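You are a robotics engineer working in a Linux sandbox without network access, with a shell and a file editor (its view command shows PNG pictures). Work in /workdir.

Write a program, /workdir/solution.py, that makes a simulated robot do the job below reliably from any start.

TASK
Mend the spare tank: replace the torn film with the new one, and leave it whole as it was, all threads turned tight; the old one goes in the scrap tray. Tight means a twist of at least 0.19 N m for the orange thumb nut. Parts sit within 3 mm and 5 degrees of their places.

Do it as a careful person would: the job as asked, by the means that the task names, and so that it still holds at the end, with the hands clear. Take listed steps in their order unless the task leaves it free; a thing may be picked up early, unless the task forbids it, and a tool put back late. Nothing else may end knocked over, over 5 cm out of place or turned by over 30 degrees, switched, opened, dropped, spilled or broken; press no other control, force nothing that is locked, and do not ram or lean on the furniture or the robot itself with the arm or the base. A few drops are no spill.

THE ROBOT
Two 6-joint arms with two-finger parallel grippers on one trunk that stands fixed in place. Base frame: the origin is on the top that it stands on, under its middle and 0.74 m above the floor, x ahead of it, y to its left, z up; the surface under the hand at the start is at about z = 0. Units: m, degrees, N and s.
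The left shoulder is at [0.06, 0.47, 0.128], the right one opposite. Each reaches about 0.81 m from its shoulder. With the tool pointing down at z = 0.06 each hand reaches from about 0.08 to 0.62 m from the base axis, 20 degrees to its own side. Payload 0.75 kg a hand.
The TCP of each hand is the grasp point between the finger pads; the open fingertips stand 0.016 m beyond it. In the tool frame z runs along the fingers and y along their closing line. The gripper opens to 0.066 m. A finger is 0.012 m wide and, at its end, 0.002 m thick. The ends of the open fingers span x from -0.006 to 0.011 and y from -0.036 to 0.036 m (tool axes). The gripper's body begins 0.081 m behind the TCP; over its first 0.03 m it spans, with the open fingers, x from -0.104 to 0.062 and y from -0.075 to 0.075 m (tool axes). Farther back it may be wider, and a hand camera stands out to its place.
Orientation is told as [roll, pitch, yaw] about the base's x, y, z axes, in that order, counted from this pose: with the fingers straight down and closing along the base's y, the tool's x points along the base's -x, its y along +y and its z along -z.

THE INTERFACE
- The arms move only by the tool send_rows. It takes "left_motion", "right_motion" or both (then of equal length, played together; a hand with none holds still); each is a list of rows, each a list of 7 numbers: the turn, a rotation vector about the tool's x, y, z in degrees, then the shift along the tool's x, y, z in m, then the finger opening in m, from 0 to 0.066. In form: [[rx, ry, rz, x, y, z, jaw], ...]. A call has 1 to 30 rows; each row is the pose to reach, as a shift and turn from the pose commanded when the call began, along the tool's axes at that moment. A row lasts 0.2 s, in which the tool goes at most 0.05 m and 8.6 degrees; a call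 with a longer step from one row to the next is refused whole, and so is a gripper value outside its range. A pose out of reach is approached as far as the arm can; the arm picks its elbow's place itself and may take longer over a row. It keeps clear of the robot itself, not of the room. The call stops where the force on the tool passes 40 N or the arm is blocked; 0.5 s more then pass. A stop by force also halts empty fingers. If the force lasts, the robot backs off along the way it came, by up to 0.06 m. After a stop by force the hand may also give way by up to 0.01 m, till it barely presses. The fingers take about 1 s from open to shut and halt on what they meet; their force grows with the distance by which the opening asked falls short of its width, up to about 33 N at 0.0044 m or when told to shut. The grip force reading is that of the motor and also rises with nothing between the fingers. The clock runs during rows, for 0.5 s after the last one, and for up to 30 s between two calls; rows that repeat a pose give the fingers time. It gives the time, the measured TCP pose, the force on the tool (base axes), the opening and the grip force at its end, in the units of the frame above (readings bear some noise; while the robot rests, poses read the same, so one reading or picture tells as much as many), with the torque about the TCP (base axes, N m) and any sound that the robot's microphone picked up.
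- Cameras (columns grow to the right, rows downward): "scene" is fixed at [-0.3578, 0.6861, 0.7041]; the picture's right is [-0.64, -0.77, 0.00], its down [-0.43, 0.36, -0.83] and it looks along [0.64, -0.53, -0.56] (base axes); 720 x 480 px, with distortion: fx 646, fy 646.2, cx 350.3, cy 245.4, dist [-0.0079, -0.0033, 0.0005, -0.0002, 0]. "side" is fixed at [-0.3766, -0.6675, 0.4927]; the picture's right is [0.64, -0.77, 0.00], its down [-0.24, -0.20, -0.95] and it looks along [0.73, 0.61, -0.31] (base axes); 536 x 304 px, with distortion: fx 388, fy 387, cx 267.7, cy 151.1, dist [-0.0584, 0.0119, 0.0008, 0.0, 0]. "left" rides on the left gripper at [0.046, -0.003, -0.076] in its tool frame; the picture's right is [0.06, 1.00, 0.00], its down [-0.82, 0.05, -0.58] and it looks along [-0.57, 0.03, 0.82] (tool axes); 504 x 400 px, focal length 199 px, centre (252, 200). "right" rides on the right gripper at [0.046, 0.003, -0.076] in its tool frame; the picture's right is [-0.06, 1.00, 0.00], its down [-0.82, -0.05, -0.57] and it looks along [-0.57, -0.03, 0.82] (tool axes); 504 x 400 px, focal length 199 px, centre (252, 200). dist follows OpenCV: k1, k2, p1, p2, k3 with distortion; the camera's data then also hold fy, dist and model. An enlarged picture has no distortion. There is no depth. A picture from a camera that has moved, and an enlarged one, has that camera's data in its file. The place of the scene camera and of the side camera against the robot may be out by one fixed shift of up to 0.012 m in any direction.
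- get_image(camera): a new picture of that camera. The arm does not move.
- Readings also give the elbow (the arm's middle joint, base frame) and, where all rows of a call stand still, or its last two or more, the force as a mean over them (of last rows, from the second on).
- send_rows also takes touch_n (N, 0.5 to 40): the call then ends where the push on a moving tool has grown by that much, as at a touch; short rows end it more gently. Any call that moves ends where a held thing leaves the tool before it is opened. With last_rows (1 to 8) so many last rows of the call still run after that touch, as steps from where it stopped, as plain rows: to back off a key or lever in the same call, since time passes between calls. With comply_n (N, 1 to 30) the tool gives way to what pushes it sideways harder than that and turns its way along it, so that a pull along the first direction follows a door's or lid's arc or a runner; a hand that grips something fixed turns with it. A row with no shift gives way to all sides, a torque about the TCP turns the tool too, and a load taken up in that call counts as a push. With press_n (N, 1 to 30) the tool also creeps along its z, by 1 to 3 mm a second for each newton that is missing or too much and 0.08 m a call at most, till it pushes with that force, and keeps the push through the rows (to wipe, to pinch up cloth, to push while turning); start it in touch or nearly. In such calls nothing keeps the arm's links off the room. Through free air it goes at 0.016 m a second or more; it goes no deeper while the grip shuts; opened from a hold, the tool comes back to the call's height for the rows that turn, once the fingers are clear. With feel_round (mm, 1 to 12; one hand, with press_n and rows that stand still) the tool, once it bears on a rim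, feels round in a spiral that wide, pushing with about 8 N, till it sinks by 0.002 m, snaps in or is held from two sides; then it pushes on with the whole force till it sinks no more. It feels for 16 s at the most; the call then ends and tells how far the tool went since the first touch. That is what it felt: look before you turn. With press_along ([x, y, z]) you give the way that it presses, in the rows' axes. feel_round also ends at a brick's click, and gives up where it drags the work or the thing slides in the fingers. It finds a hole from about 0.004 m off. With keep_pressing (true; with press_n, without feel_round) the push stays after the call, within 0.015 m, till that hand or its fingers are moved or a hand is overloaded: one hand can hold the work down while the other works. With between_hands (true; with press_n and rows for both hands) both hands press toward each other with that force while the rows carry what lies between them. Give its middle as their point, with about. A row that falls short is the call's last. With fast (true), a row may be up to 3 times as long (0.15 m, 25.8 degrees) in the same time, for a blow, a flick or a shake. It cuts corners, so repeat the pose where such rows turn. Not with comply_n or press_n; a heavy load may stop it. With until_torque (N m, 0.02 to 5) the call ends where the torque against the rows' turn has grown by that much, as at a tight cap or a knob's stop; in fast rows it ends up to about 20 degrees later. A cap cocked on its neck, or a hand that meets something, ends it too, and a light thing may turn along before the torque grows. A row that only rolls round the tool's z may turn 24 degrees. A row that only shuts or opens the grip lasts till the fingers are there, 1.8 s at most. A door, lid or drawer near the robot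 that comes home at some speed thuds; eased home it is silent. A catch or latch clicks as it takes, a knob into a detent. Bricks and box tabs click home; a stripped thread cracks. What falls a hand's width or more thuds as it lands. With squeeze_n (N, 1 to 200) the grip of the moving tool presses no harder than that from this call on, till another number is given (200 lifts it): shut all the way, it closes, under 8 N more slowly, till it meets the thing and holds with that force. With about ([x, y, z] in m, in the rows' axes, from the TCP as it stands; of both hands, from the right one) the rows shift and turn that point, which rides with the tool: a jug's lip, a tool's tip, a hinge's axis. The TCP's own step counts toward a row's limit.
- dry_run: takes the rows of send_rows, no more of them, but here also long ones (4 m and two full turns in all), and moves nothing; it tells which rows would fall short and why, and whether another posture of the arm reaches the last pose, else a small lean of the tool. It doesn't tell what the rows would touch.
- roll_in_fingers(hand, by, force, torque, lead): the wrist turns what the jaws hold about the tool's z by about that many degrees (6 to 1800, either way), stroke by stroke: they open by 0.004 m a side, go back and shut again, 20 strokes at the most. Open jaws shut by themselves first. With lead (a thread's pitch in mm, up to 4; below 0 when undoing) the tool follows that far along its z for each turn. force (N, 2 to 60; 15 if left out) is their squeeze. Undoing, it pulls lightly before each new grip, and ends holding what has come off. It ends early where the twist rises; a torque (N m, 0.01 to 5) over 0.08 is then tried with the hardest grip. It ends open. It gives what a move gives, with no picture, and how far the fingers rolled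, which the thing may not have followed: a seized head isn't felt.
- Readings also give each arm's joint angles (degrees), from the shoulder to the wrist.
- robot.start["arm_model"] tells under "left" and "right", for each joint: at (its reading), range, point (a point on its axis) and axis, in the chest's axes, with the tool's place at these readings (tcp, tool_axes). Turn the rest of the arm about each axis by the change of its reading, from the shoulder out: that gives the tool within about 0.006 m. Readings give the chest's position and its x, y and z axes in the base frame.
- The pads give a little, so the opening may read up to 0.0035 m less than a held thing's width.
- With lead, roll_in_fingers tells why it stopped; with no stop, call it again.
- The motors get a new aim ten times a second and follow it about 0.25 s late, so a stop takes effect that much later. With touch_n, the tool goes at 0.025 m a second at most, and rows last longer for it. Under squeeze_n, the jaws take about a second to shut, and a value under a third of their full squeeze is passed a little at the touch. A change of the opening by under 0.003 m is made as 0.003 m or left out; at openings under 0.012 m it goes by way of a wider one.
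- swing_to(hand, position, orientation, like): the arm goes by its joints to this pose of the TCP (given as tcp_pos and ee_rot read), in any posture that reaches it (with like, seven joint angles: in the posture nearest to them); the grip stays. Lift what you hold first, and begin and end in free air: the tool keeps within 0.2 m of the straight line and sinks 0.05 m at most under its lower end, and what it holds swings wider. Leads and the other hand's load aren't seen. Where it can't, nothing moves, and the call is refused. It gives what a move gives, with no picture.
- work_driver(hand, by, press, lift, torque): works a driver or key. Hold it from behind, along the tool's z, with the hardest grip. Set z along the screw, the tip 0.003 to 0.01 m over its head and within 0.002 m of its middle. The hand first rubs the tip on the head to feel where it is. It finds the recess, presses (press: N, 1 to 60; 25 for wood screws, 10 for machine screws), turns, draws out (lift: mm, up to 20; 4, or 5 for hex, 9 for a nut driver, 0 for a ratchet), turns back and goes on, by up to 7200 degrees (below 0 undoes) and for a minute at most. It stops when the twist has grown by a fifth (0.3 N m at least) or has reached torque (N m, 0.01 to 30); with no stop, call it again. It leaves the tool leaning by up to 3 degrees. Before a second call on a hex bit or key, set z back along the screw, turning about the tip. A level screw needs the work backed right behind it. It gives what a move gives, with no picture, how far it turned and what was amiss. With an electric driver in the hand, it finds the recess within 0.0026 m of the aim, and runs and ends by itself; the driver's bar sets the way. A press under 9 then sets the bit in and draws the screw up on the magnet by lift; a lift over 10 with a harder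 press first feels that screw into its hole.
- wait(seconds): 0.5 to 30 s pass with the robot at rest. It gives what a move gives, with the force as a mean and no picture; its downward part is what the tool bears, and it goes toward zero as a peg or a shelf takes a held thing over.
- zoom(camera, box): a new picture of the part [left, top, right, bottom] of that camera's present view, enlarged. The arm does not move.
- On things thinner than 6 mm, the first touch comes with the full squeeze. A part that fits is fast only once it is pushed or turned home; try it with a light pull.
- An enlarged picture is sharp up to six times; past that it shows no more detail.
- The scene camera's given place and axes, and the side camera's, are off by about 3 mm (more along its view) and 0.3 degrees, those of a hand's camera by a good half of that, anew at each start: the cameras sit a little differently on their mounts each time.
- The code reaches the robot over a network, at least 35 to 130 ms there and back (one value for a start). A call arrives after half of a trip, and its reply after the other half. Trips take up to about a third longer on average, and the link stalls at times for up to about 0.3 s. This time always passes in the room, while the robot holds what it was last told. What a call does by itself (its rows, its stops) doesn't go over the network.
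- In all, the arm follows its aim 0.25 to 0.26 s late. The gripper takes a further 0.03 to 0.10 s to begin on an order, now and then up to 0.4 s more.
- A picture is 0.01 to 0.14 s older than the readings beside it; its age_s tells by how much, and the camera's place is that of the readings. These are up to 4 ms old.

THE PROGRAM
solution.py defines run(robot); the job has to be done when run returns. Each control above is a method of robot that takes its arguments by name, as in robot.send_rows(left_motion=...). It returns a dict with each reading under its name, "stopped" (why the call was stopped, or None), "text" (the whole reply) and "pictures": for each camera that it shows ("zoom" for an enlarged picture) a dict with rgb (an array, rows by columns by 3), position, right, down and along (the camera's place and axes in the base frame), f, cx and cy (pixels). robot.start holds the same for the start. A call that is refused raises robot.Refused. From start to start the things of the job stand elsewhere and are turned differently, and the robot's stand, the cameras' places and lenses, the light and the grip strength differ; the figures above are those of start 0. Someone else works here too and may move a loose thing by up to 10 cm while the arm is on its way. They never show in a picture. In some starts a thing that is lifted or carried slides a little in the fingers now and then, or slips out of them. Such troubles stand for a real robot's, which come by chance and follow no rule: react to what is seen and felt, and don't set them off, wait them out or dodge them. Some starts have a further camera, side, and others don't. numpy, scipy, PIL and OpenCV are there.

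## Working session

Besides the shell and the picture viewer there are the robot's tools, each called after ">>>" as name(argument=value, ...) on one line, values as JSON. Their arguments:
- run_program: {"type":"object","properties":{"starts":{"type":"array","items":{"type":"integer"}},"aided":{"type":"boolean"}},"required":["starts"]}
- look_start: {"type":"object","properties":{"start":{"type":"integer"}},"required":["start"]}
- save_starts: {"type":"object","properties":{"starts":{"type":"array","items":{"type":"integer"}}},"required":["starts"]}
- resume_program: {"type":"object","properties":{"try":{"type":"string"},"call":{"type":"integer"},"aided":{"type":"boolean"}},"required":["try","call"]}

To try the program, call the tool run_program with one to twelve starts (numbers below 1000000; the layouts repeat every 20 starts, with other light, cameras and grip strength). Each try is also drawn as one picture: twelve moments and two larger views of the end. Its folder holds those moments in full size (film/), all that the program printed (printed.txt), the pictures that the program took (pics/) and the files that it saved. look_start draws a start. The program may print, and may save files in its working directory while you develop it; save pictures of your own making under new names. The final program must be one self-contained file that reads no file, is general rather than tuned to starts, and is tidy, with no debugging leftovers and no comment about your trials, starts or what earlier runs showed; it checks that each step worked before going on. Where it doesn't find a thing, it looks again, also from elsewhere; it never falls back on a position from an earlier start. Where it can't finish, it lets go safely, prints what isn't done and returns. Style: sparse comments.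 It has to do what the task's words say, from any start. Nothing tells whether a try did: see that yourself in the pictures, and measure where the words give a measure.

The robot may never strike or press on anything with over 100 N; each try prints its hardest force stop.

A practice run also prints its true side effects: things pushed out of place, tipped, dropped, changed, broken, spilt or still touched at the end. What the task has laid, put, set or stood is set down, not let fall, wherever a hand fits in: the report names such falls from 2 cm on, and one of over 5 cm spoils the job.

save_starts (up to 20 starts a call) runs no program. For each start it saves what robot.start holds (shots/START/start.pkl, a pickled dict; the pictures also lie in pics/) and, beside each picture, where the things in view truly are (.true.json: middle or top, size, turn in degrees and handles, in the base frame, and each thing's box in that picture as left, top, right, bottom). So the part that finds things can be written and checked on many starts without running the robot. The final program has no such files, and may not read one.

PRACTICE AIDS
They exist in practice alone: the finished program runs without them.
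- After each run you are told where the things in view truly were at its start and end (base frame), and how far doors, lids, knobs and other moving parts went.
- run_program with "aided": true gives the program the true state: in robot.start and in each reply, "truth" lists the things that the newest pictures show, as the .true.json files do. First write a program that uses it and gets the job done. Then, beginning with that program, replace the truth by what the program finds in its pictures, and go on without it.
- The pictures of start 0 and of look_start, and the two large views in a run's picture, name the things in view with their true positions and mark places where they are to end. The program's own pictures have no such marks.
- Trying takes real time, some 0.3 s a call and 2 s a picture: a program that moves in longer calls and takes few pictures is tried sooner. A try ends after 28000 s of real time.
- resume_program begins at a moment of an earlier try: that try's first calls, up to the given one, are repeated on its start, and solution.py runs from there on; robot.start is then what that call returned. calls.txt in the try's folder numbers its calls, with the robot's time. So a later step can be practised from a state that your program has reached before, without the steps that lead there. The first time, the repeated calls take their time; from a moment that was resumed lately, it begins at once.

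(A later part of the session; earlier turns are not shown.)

```bash
cd /workdir; cat dev/lg.sh; cat dev/ks.py | head -30; ls runs | tail -15; grep -n "TROUBLE\|STEP\|CARRY\|RELAY\|DRAG\|GAVE" runs/029_start302/log.txt | cut -c1-220; echo; grep -n "TROUBLE\|STEP\|CARRY\|RELAY\|DRAG\|GAVE\|STOP" runs/029_start5324/log.txt | cut -c1-220
```

```text
#!/bin/bash
# lg.sh run from to [width]
awk -F'[][ ]' -v a=$2 -v b=$3 '/^\[/ && $2>=a && $2<=b' /workdir/runs/$1*/log.txt | sed -e "s/{'touch_n': \([0-9]*\)}/t\1/; s/{'until_torque': \([0-9.]*\)}/u\1/; s/orange thumb //; s/fit f[0-9]*_/f/; s/-0\.0\([ |)]\)/0\1/g; s/ 0\.0\([ |)]\)/ 0\1/g" | cut -c1-${4:-230}
import sys,re,glob
# key lines of a run, with the truth of things that are not at their first place
for d in sorted(glob.glob('/workdir/runs/%s*'%sys.argv[1])):
    print('==',d[-11:]); last=None; lo,hi=(int(sys.argv[2]),int(sys.argv[3])) if len(sys.argv)>3 else (0,1e9); pend=None; cur='nut'; best=[]
    def flush():
        global best
        if best:
            n,t=max(best); print('   ',t,'of',len(best))
        best=[]
    for l in open(d+'/log.txt'):
        m=re.match(r'\[(\d+) (\d+)s\] +(.*)',l)
        if not m or not lo<=int(m[1])<=hi: continue
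        n,t=m[1],m[3]
        if t.startswith('TRUTH'):
            if 'nut' in t:
                ps=[p for p in re.findall(r'\((\S+) (\S+) (\S+) y(\S+) t(\S+)\)',t) if not(p[2] in('42','43') and p[4]=='0')]
                if ps and cur=='nut': pend='nut '+' '.join('(%s %s %s y%s t%s)'%p for p in ps)
            elif cur in t: pend=t[6:]
            continue
        if t.startswith('CARRY'): cur=t.split()[1]
        f=re.match(r'fit f\d+_(\d+) best_fits?<(?:confirm|nut_pose) (\S+) (\d+)/(\d+) ?(.*) arm',t)
        if f: best.append((int(f[3])/(int(f[4])+8),'%s confirm f%s %s %s/%s %s'%(n,f[1],f[2],f[3],f[4],f[5]))); continue
        flush()
        if re.match('DROP|DRAG|TROUBLE|RELAY|CARRY|STEP|GAVE',t):
            print(n,re.sub(r'(\.\d\d)\d+(e-\d+)?',r'\1',t)[:200],'| true',pend)
025_start215
026_start208
026_start209
029_start208
029_start209
029_start300
029_start301
029_start302
029_start303
029_start316
029_start317
029_start318
029_start319
029_start5324
029_start7326
11:[0 0s] STEP finding the parts
62:[26 38s] STEP taking the nuts off
63:[26 38s] CARRY nut left 0.2200048450232598 (144.9 37.2 53.9|0.0 0.0 30.0)
119:[57 138s] CARRY nut left 0.19686968952631512 (241.7 37.3 54.0|0.0 -0.0 -120.0)
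176:[90 237s] CARRY nut left 0.2264123565078733 (242.0 187.7 53.9|-0.0 0.0 -120.0)
231:[117 327s] TROUBLE the left arm was stopped: out of reach
1092:[280 657s] GAVE UP Traceback (most recent call last):

11:[0 0s] STEP finding the parts
68:[31 50s] STEP taking the nuts off
69:[31 50s] CARRY nut right 0.2610463315530244 (88.6 -70.4 54.0|-0.0 0.0 0.0)
132:[71 155s] send r 6 {'touch_n': 5} [99.1 -157.1 16.5] [1.3 -3.2 -27.0] F [0.7 -0.8 -0.8] Tz 0.01 op 25.0 33.1 STOP row 5 lower<set_down
134:[72 156s] send r 4 {'touch_n': 5} [99.5 -154.3 16.4] [2.1 -2.9 -26.4] F [0.4 0.3 1.6] Tz -0.02 op 25.0 33.2 STOP row 4 lower<set_down
140:[75 159s] CARRY nut right 0.20824258567816623 (185.4 -70.5 54.0|0.0 0.0 120.0)
189:[104 249s] send r 6 {'touch_n': 5} [189.7 -164.2 15.8] [2.3 -3.5 -45.0] F [-0.6 0.0 2.5] Tz 0.0 op 25.7 33.4 STOP row 5 lower<set_down
191:[105 250s] send r 4 {'touch_n': 5} [190.1 -163.7 15.8] [2.4 -3.4 -45.0] F [-0.6 0.4 0.9] Tz 0.0 op 25.7 32.1 STOP row 4 lower<set_down
197:[108 253s] CARRY nut left 0.2008769066840768 (185.4 80.4 54.0|0.0 -0.0 -30.0)
247:[139 354s] send l 6 {'touch_n': 5} [194.3 183.4 19.5] [1.0 -0.4 -146.5] F [0.4 -0.3 0.5] Tz 0.0 op 25.5 33.3 STOP row 5 lower<set_down
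254:[142 358s] CARRY nut left 0.22660677087074307 (88.7 80.4 54.0|0.0 0.0 30.0)
312:[176 453s] send l 6 {'touch_n': 5} [-7.5 151.4 20.1] [0.5 -1.8 -155.4] F [0.4 1.1 -0.4] Tz 0.02 op 25.0 33.1 STOP row 6 lower<set_down
319:[179 456s] STEP taking the rim off
320:[179 456s] RELAY left 0.00036056194240081105 (137.2 5.2 15.0|-0.0 -0.0 0.2) (185.6 31.4 36.0|0.0 -0.0 -89.8) to (-148.0 64.0 0.0|0.0 0.0 -180.0) (-196.5 38.0 21.0|-0.0 0.0 90.0) 0.0
382:[218 519s] CARRY rim right 0.9469937155458085 (-99.4 89.8 21.0|0.0 0.0 -90.3)
389:[224 549s] TROUBLE the right arm was stopped: out of reach
419:[229 570s] CARRY rim left 0.21715067082373501 (-195.9 37.3 20.3|-0.3 -0.2 89.6)
452:[249 618s] send l 7 {'touch_n': 5} [-103.2 177.2 20. ] [-1.4 -1.0 -89.3] F [-0.4 -1.0 2.0] Tz 0.03 op 14.5 32.9 STOP row 7 lower<set_down
458:[252 621s] STEP taking the gasket off
459:[252 621s] CARRY gasket left 0.022869774519111388 (202.8 4.6 33.0|-0.0 0.0 -90.2)
502:[275 660s] send l 6 {'touch_n': 5} [-86.2 154.6 41. ] [-1.4 -1.6 -89.3] F [-1.3 -0.6 0.2] Tz 0.01 op 12.0 32.8 STOP row 6 lower<set_down
509:[278 664s] STEP scrapping the torn film
510:[278 664s] CARRY torn film left -0.0057263608330460165 (136.6 98.5 30.0|-0.0 -0.0 0.2)
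549:[306 706s] send l 7 {'touch_n': 5} [263.6 468.9 25.3] [-1.1 -2.2 0.3] F [0.0 -1.0 1.0] Tz 0.03 op 12.0 33.0 STOP row 5 lower<set_down
551:[307 707s] send l 4 {'touch_n': 5} [264.9 469.1 25.3] [-1.0 -2.6 0.2] F [2.1 -0.1 -1.0] Tz -0.02 op 12.0 32.6 STOP row 3 lower<set_down
557:[310 710s] STEP laying the new film
558:[310 710s] CARRY new film right 0.1577460942703987 (258.6 -524.2 26.1|4.7 -1.6 4.4)
626:[350 764s] STEP putting the gasket back
627:[350 764s] CARRY gasket left -0.024862574536802864 (-82.6 155.9 41.0|0.1 0.1 -89.2)
672:[379 808s] send l 6 {'touch_n': 5} [194.8 0.9 71.8] [1.4 -2.3 -89.6] F [0.6 -1.7 1.4] Tz -0.02 op 12.0 33.3 STOP row 3 lower<is_on
674:[380 810s] send l 6 {'touch_n': 5} [194.6 0.4 71.7] [1.6 -2.4 -89.7] F [-0.8 -0.3 -0.7] Tz -0.03 op 12.0 33.0 STOP row 4 lower<is_on
675:[381 811s] send l 6 {'touch_n': 12} [194.2 1.1 72.3] [1.8 -2.4 -89.8] F [-0.8 1.3 1.1] Tz 0.09 op 12.0 32.8 STOP row 5 lower<is_on
683:[384 819s] send l 6 {'touch_n': 5} [195.4 -0.5 72. ] [3.9 -2.9 -89.9] F [-1.2 2.0 -0.7] Tz 0.1 op 12.3 32.6 STOP row 5 lower<is_on
755:[417 855s] send l 6 {'touch_n': 5} [191.1 3.9 69. ] [5.9 -8.1 -91.8] F [0.3 -1.3 1.2] Tz 0.19 op 13.5 32.7 STOP row 3 lower<is_on
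778:[427 872s] send l 12 {'touch_n': 8} [192.9 2.1 57. ] [6.1 -8.7 -92.0] F [-0.6 -1.3 -0.1] Tz 0.17 op 13.2 33.4 STOP row 4 slide<slip_on
786:[429 876s] send l 9 {'touch_n': 11} [193.6 0.6 55.3] [5.9 -9.6 -92.0] F [0.3 -0.5 2.9] Tz 0.02 op 13.0 33.0 STOP row 9 slide<slip_on
816:[443 896s] send l 9 {'touch_n': 14} [195.7 -0.8 53.4] [7.1 -3.2 -90.8] F [0.7 -1.3 2.5] Tz -0.02 op 13.0 32.6 STOP row 5 stops so far: 1 the hardest at 41 N the force on the tool passed its limit at 41 N (the reading
829:[450 904s] TROUBLE the gasket sticks on the studs
830:[451 906s] send l 10 {'touch_n': 5} [196.5 -0.9 53.2] [6.5 -2.6 -89.9] F [0.3 -1.5 3.3] Tz -0.02 op 12.7 32.7 STOP row 3 stops so far: 1 the hardest at 41 N lower<let_go
831:[452 908s] send l 10 {'touch_n': 12} [196.6 -1.1 53.3] [6.5 -2.7 -89.9] F [0.2 -0.5 1.2] Tz 0.0 op 12.7 32.7 STOP row 5 stops so far: 1 the hardest at 41 N lower<let_go
846:[458 919s] CARRY gasket left -0.03222820452691026 (199.2 2.3 51.0|0.5 -13.8 -90.2)
917:[495 971s] STEP putting the rim back
918:[495 971s] CARRY rim left -0.06293583996217517 (-99.8 180.7 21.0|-0.0 -0.0 -89.3)
996:[540 1034s] send l 6 {'touch_n': 5} [186.7 29.6 67.4] [-0.4 -1.5 -89.7] F [-0.5 -0.2 -3.8] Tz 0.04 op 14.5 32.8 STOP row 5 stops so far: 1 the hardest at 41 N lower<is_on
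1027:[553 1048s] STEP tightening the nuts
1028:[553 1048s] CARRY nut left -0.06221125838398562 (195.2 182.8 19.0|0.0 0.0 -105.0)
1075:[581 1089s] send l 6 {'touch_n': 5} [185.5 80.4 59.6] [-0.2 -1.6 -105.0] F [0.4 0.8 -0.6] Tz 0.05 op 25.3 32.9 STOP row 6 stops so far: 1 the hardest at 41 N lower<is_on
1120:[603 1142s] send l 12 {'until_torque': 0.13} [185.6 80.4 59.8] [-0.2 -1.6 -85.3] F [-1.9 0.3 0.7] Tz -0.08 op 25.0 33.2 STOP row 9 stops so far: 1 the hardest at 41 N the torque grew by the amount asked; the command
1154:[615 1180s] send l 28 {'until_torque': 0.13} [185.2 81. 55.8] [-0.7 -1.3 -68.5] F [0.5 -0.5 -0.1] Tz -0.15 op 25.5 33.0 STOP row 15 stops so far: 1 the hardest at 41 N the torque grew by the amount asked; the comman
1181:[627 1194s] CARRY nut left -0.03468069923725056 (-4.1 151.9 19.0|-0.0 0.0 15.0)
1229:[657 1231s] send l 6 {'touch_n': 5} [88.1 80.3 59.8] [-0.7 1.0 15.7] F [-0.2 0.5 0.3] Tz -0.02 op 25.5 33.1 STOP row 6 stops so far: 1 the hardest at 41 N lower<is_on
1290:[685 1294s] send l 9 {'until_torque': 0.13} [86.8 80.4 57.7] [0.3 -1.3 -109.5] F [-1.0 0.4 0.6] Tz -0.04 op 25.3 33.0 STOP row 9 stops so far: 1 the hardest at 41 N the torque grew by the amount asked; the commanded
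1304:[692 1309s] send l 9 {'until_torque': 0.13} [86.9 80.3 55.7] [-0.8 -0.8 -64.5] F [0.8 1.5 -0.1] Tz -0.21 op 25.0 33.4 STOP row 9 stops so far: 1 the hardest at 41 N the torque grew by the amount asked; the commanded
1326:[702 1321s] CARRY nut right -0.025939291042126854 (98.7 -164.5 19.0|-0.0 -0.0 -15.0)
1388:[741 1371s] send r 6 {'touch_n': 5} [89.8 -59.9 61.6] [1.6 -3.1 -13.0] F [-0.9 -1.4 -0.1] Tz 0.0 op 25.7 32.8 STOP row 4 stops so far: 1 the hardest at 41 N lower<is_on
1392:[743 1374s] send r 4 {'touch_n': 5} [90.5 -59.2 54.9] [1.8 -3.2 -12.4] F [-0.4 1.0 -1.6] Tz -0.03 op 25.7 33.3 STOP row 4 stops so far: 1 the hardest at 41 N lower<is_on
1437:[764 1420s] send r 9 {'until_torque': 0.13} [89.6 -59.1 52.3] [2.6 -2.7 -31.2] F [-0.2 1.5 0.4] Tz -0.07 op 25.5 32.6 STOP row 8 stops so far: 1 the hardest at 41 N the torque grew by the amount asked; the commanded
1459:[774 1442s] send r 9 {'until_torque': 0.13} [89.7 -58.9 50.7] [-2.9 -1.9 73.4] F [-0.5 -0.4 1.1] Tz -0.06 op 25.7 32.9 STOP row 4 stops so far: 1 the hardest at 41 N the torque grew by the amount asked; the commande
1524:[804 1491s] send r 22 {'until_torque': 0.13} [89.5 -59.1 48.2] [-1.1 -3.5 34.4] F [-0.1 0.7 0.7] Tz -0.24 op 25.7 32.9 STOP row 12 stops so far: 1 the hardest at 41 N the torque grew by the amount asked; the command
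1541:[811 1500s] CARRY nut right -0.0636238858096052 (188.5 -174.4 19.0|0.0 0.0 60.0)
1575:[831 1527s] send r 6 {'touch_n': 5} [187.5 -58.8 55.5] [-3.4 -1.8 61.9] F [-0.7 -0.3 0.8] Tz -0.02 op 25.5 33.1 STOP row 6 stops so far: 1 the hardest at 41 N lower<is_on
1616:[851 1574s] send r 12 {'until_torque': 0.13} [186.5 -59.9 54.1] [0.2 3.3 -167.2] F [-0.4 -1.0 3.3] Tz -0.02 op 25.7 32.9 STOP row 3 stops so far: 1 the hardest at 41 N the torque grew by the amount asked; the comman
1641:[861 1598s] send r 28 {'until_torque': 0.13} [187.4 -59.9 51.5] [0.2 3.9 -166.5] F [-0.3 0.7 1.9] Tz -0.04 op 25.7 33.2 STOP row 3 stops so far: 1 the hardest at 41 N the torque grew by the amount asked; the command
1695:[886 1641s] send r 28 {'until_torque': 0.13} [186.6 -60.8 48.5] [-0.7 -3.7 19.0] F [0.7 -0.9 1.3] Tz -0.15 op 25.0 33.0 STOP row 22 stops so far: 1 the hardest at 41 N the torque grew by the amount asked; the comman
1715:[894 1651s] STEP clearing the hands
```

View /workdir/runs/029_start302/film.png

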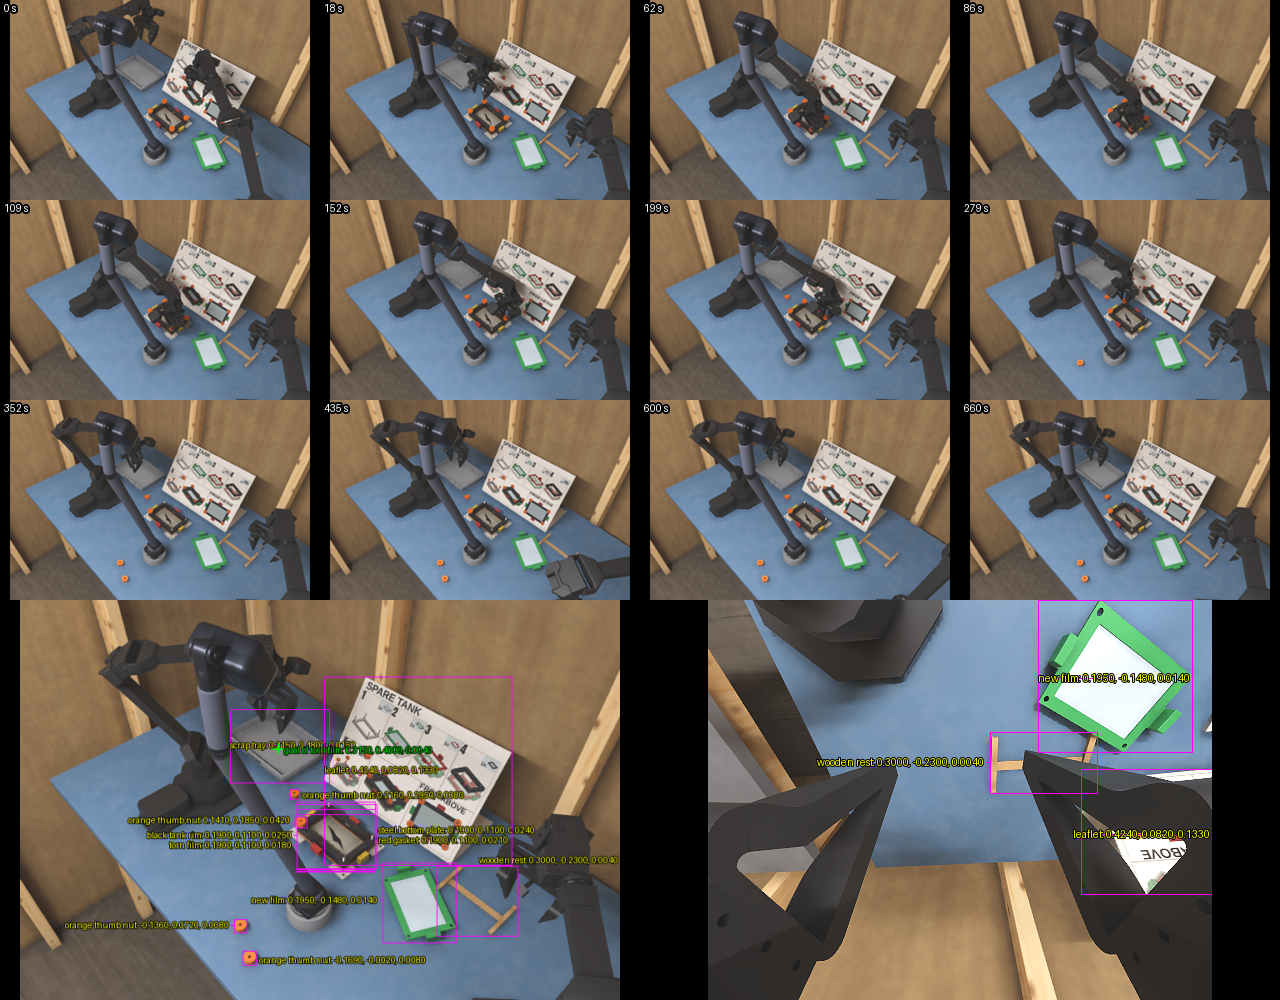

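```bash
cd /workdir; dev/lg.sh 029_start302 108 135 260
```

```text
[108 315s] send l 24 [240.3 187.7 61.5] [-0.7 -0.3 -177.4] F [-1.1 -0.5 -0.6] Tz -0.02 op 34.4 0 spin<unscrew
[108 315s] TRUTH nut (141 185 42 y-90 t0) (216 295 8 y-93 t0) (239 185 48 y-152 t0) (-136 72 8 y166 t0)
[109 315s] f061 <genexpr><register stop 25/68 torn 33/53 gask 32/38 rim 91/106 nut 73/79 arm [-0.19 -0.62 0.18 0.1 -0.08 0.1 ]
[109 315s] NUT height 0.040481413522541164
[110 316s] send l 2 [240.2 188. 61.7] [-0.9 -0.3 -177.8] F [-0.5 -0.9 -0.1] Tz 0 op 25.8 33.3 grip<take
[110 316s] TRUTH red gasket (190 110 21 y-90 t0)
[110 316s] TRUTH black tank rim (190 110 25 y-90 t0)
[110 316s] TRUTH nut (141 185 42 y-90 t0) (216 295 8 y-93 t0) (238 185 49 y-152 t0) (-136 72 8 y166 t0)
[110 316s] TRUTH torn film (190 110 18 y-90 t0)
[110 316s] TRUTH steel bottom plate (190 110 24 y-90 t0)
[111 318s] send l 8 t8 [240.1 186.8 79.3] [-0.9 -0.3 -178.0] F [-0.2 0.9 -1.5] Tz 0.04 op 25.8 32.8 slide<take
[111 318s] TRUTH nut (141 185 42 y-90 t0) (216 295 8 y-93 t0) (238 184 66 y-153 t0) (-136 72 8 y166 t0)
[112 318s] f062 <genexpr><register stop 70/117 plat 29/32 torn 13/65 gask 26/80 rim 324/393 nut 82/90 nut 57/63 (241.8 187.4 57.6|0.0 -0.5 -0.2) arm [-0.06 0.4 0.08 0.03 -0.03 0.03]
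[113 320s] send l 4 [240. 185.7 94.8] [-0.9 -0.3 -178.1] F [0.6 -0.3 -2.1] Tz 0 op 25.8 32.4 rise<travel
[113 320s] TRUTH nut (141 185 42 y-90 t0) (216 295 8 y-93 t0) (238 183 81 y-153 t0) (-136 72 8 y166 t0)
[114 323s] send l 10 [26.5 277.3 94.2] [-0.2 0 159.7] F [-0.7 -2.0 -0.6] Tz -0.01 op 25.8 33.3 travel<set_down
[114 323s] TRUTH nut (141 185 42 y-90 t0) (216 295 8 y-93 t0) (22 274 81 y-175 t1) (-136 72 8 y166 t0)
[115 326s] send l 8 [-105.3 368.5 91. ] [-1.3 0.1 137.2] F [1.0 -0.2 -0.7] Tz -0.05 op 25.8 33.3 travel<set_down
[115 326s] TRUTH nut (141 185 42 y-90 t0) (216 295 8 y-93 t0) (-111 368 76 y162 t1) (-136 72 8 y166 t0)
[116 326s] f063 <genexpr><register nut 64/66 (-105.8 367.0 68.8|0.6 0.3 -45.0) arm [0. 0. 0. 0. 0. 0.]
[117 327s] send l 6 [-106.5 369.1 71.1] [-1.4 0.7 136.8] F [0.0 -0.6 0.7] Tz -0.03 op 25.8 32.9 settle<set_down
[117 327s] TRUTH nut (141 185 42 y-90 t0) (216 295 8 y-93 t0) (-112 369 57 y162 t1) (-136 72 8 y166 t0)
[117 327s] TROUBLE the left arm was stopped: out of reach
[118 328s] send l 4 [-106.4 369.5 95.5] [-0.4 0.3 136.5] F [-0.4 -0.2 -0.9] Tz 0 op 25.8 32.6 rise<travel
[118 328s] TRUTH nut (141 185 42 y-90 t0) (216 295 8 y-93 t0) (-113 369 81 y162 t0) (-136 72 8 y166 t0)
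[119 332s] send l 15 [-161.3 1.2 89.5] [-0.8 0.8 -177.6] F [0.5 3.9 -0.8] Tz -0.01 op 25.8 32.9 travel<set_down
[119 332s] TRUTH nut (141 185 42 y-90 t0) (216 295 8 y-93 t0) (-166 -1 74 y-153 t0) (-136 72 8 y166 t0)
[120 332s] TRUTH nut (141 185 42 y-90 t0) (216 295 8 y-93 t0) (-166 -2 74 y-153 t0) (-136 72 8 y166 t0)
[120 332s] f064 <genexpr><register nut 63/66 (-160.9 -0.6 67.2|0.3 0 0.2) arm [0. 0. 0. 0. 0. 0.]
[121 334s] send l 6 [-163.6 1. 33.6] [-0.8 1.0 -177.4] F [0.9 -0.8 1.5] Tz -0.06 op 25.8 32.8 settle<set_down
[121 334s] TRUTH nut (141 185 42 y-90 t0) (216 295 8 y-93 t0) (-168 -2 18 y-152 t0) (-136 72 8 y166 t0)
[122 336s] send l 6 t5 [-163.9 1.8 22.9] [-0.7 0.8 -177.5] F [0.3 0.5 -0.3] Tz -0.02 op 25.8 33.0 STOP row 6 lower<set_down
[122 336s] TRUTH nut (141 185 42 y-90 t0) (216 295 8 y-93 t0) (-168 -1 8 y-152 t0) (-136 72 8 y166 t0)
[123 337s] send l 4 t5 [-164.4 0.6 23. ] [-0.4 0.7 -177.6] F [-1.0 -1.6 2.0] Tz 0.01 op 25.8 32.5 STOP row 4 lower<set_down
[123 337s] TRUTH nut (141 185 42 y-90 t0) (216 295 8 y-93 t0) (-169 -2 8 y-152 t0) (-136 72 8 y166 t0)
[124 339s] send l 2 [-164.5 0.5 22.9] [-0.4 0.6 -177.6] F [-0.9 -1.2 0.3] Tz 0 op 39.8 0.1 grip<release
[125 340s] send l 6 [-164.6 -0.2 61.4] [-0.2 0.6 -177.5] F [0.1 -0.3 -1.4] Tz -0.03 op 39.8 0.1 release<set_down
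[126 340s] f065 <genexpr><register nut 84/85 (-131.6 72.8 0|0 0 -45.0) nut 72/81 (-164.0 -0.8 0|0.0 0 0) arm [0.56 -0.31 1.69 -0.22 -0.04 0.01]
[126 340s] f066 <genexpr><register nut 84/85 (-131.6 72.8 0|0 0 -45.0) nut 72/81 (-164.0 -0.8 0|0.0 0 0) arm [0.57 -0.32 1.71 -0.22 -0.02 0.01]
[127 343s] send l 5 [-164.6 -0. 95.6] [-0.2 0.6 -177.4] F [-0.1 -0.2 -0.7] Tz 0.01 op 39.8 0.1 rise<let_go
[128 346s] send l 7 [-181.7 94.7 165.9] [0.5 0.3 -177.3] F [-1.9 -2.7 0.1] Tz 0.01 op 39.8 0.1 travel<park
[129 352s] send l 30 [164. 328.5 226.2] [1.1 0.6 -16.3] F [-0.5 0.9 -0.9] Tz -0.03 op 39.8 0.1 travel<park
[130 354s] send l 5 [198.2 350.7 232.1] [1.1 0.4 -0.6] F [-1.5 1.1 -1.7] Tz -0.03 op 39.8 0 travel<park
[131 360s] send r 19 [-172.7 -139.8 222.6] [-0.9 3.2 86.8] F [2.1 -2.4 -1.4] Tz -0.06 op 65.9 0.1 travel<go_over
[132 362s] send r 5 [-153.7 -86.1 222.2] [-0.6 2.9 86.9] F [0.8 -2.7 -1.0] Tz -0.07 op 65.9 0 travel<go_over
[134 365s] send r 11 [-189.8 -47.8 170. ] [1.0 2.1 131.8] F [2.2 -3.8 -0.9] Tz -0.03 op 65.9 0 travel<go_over
[135 368s] send r 11 [-147.9 -10.4 118.4] [2.5 -0.1 176.7] F [-1.0 1.8 1.3] Tz 0 op 65.9 0 travel<go_over
```

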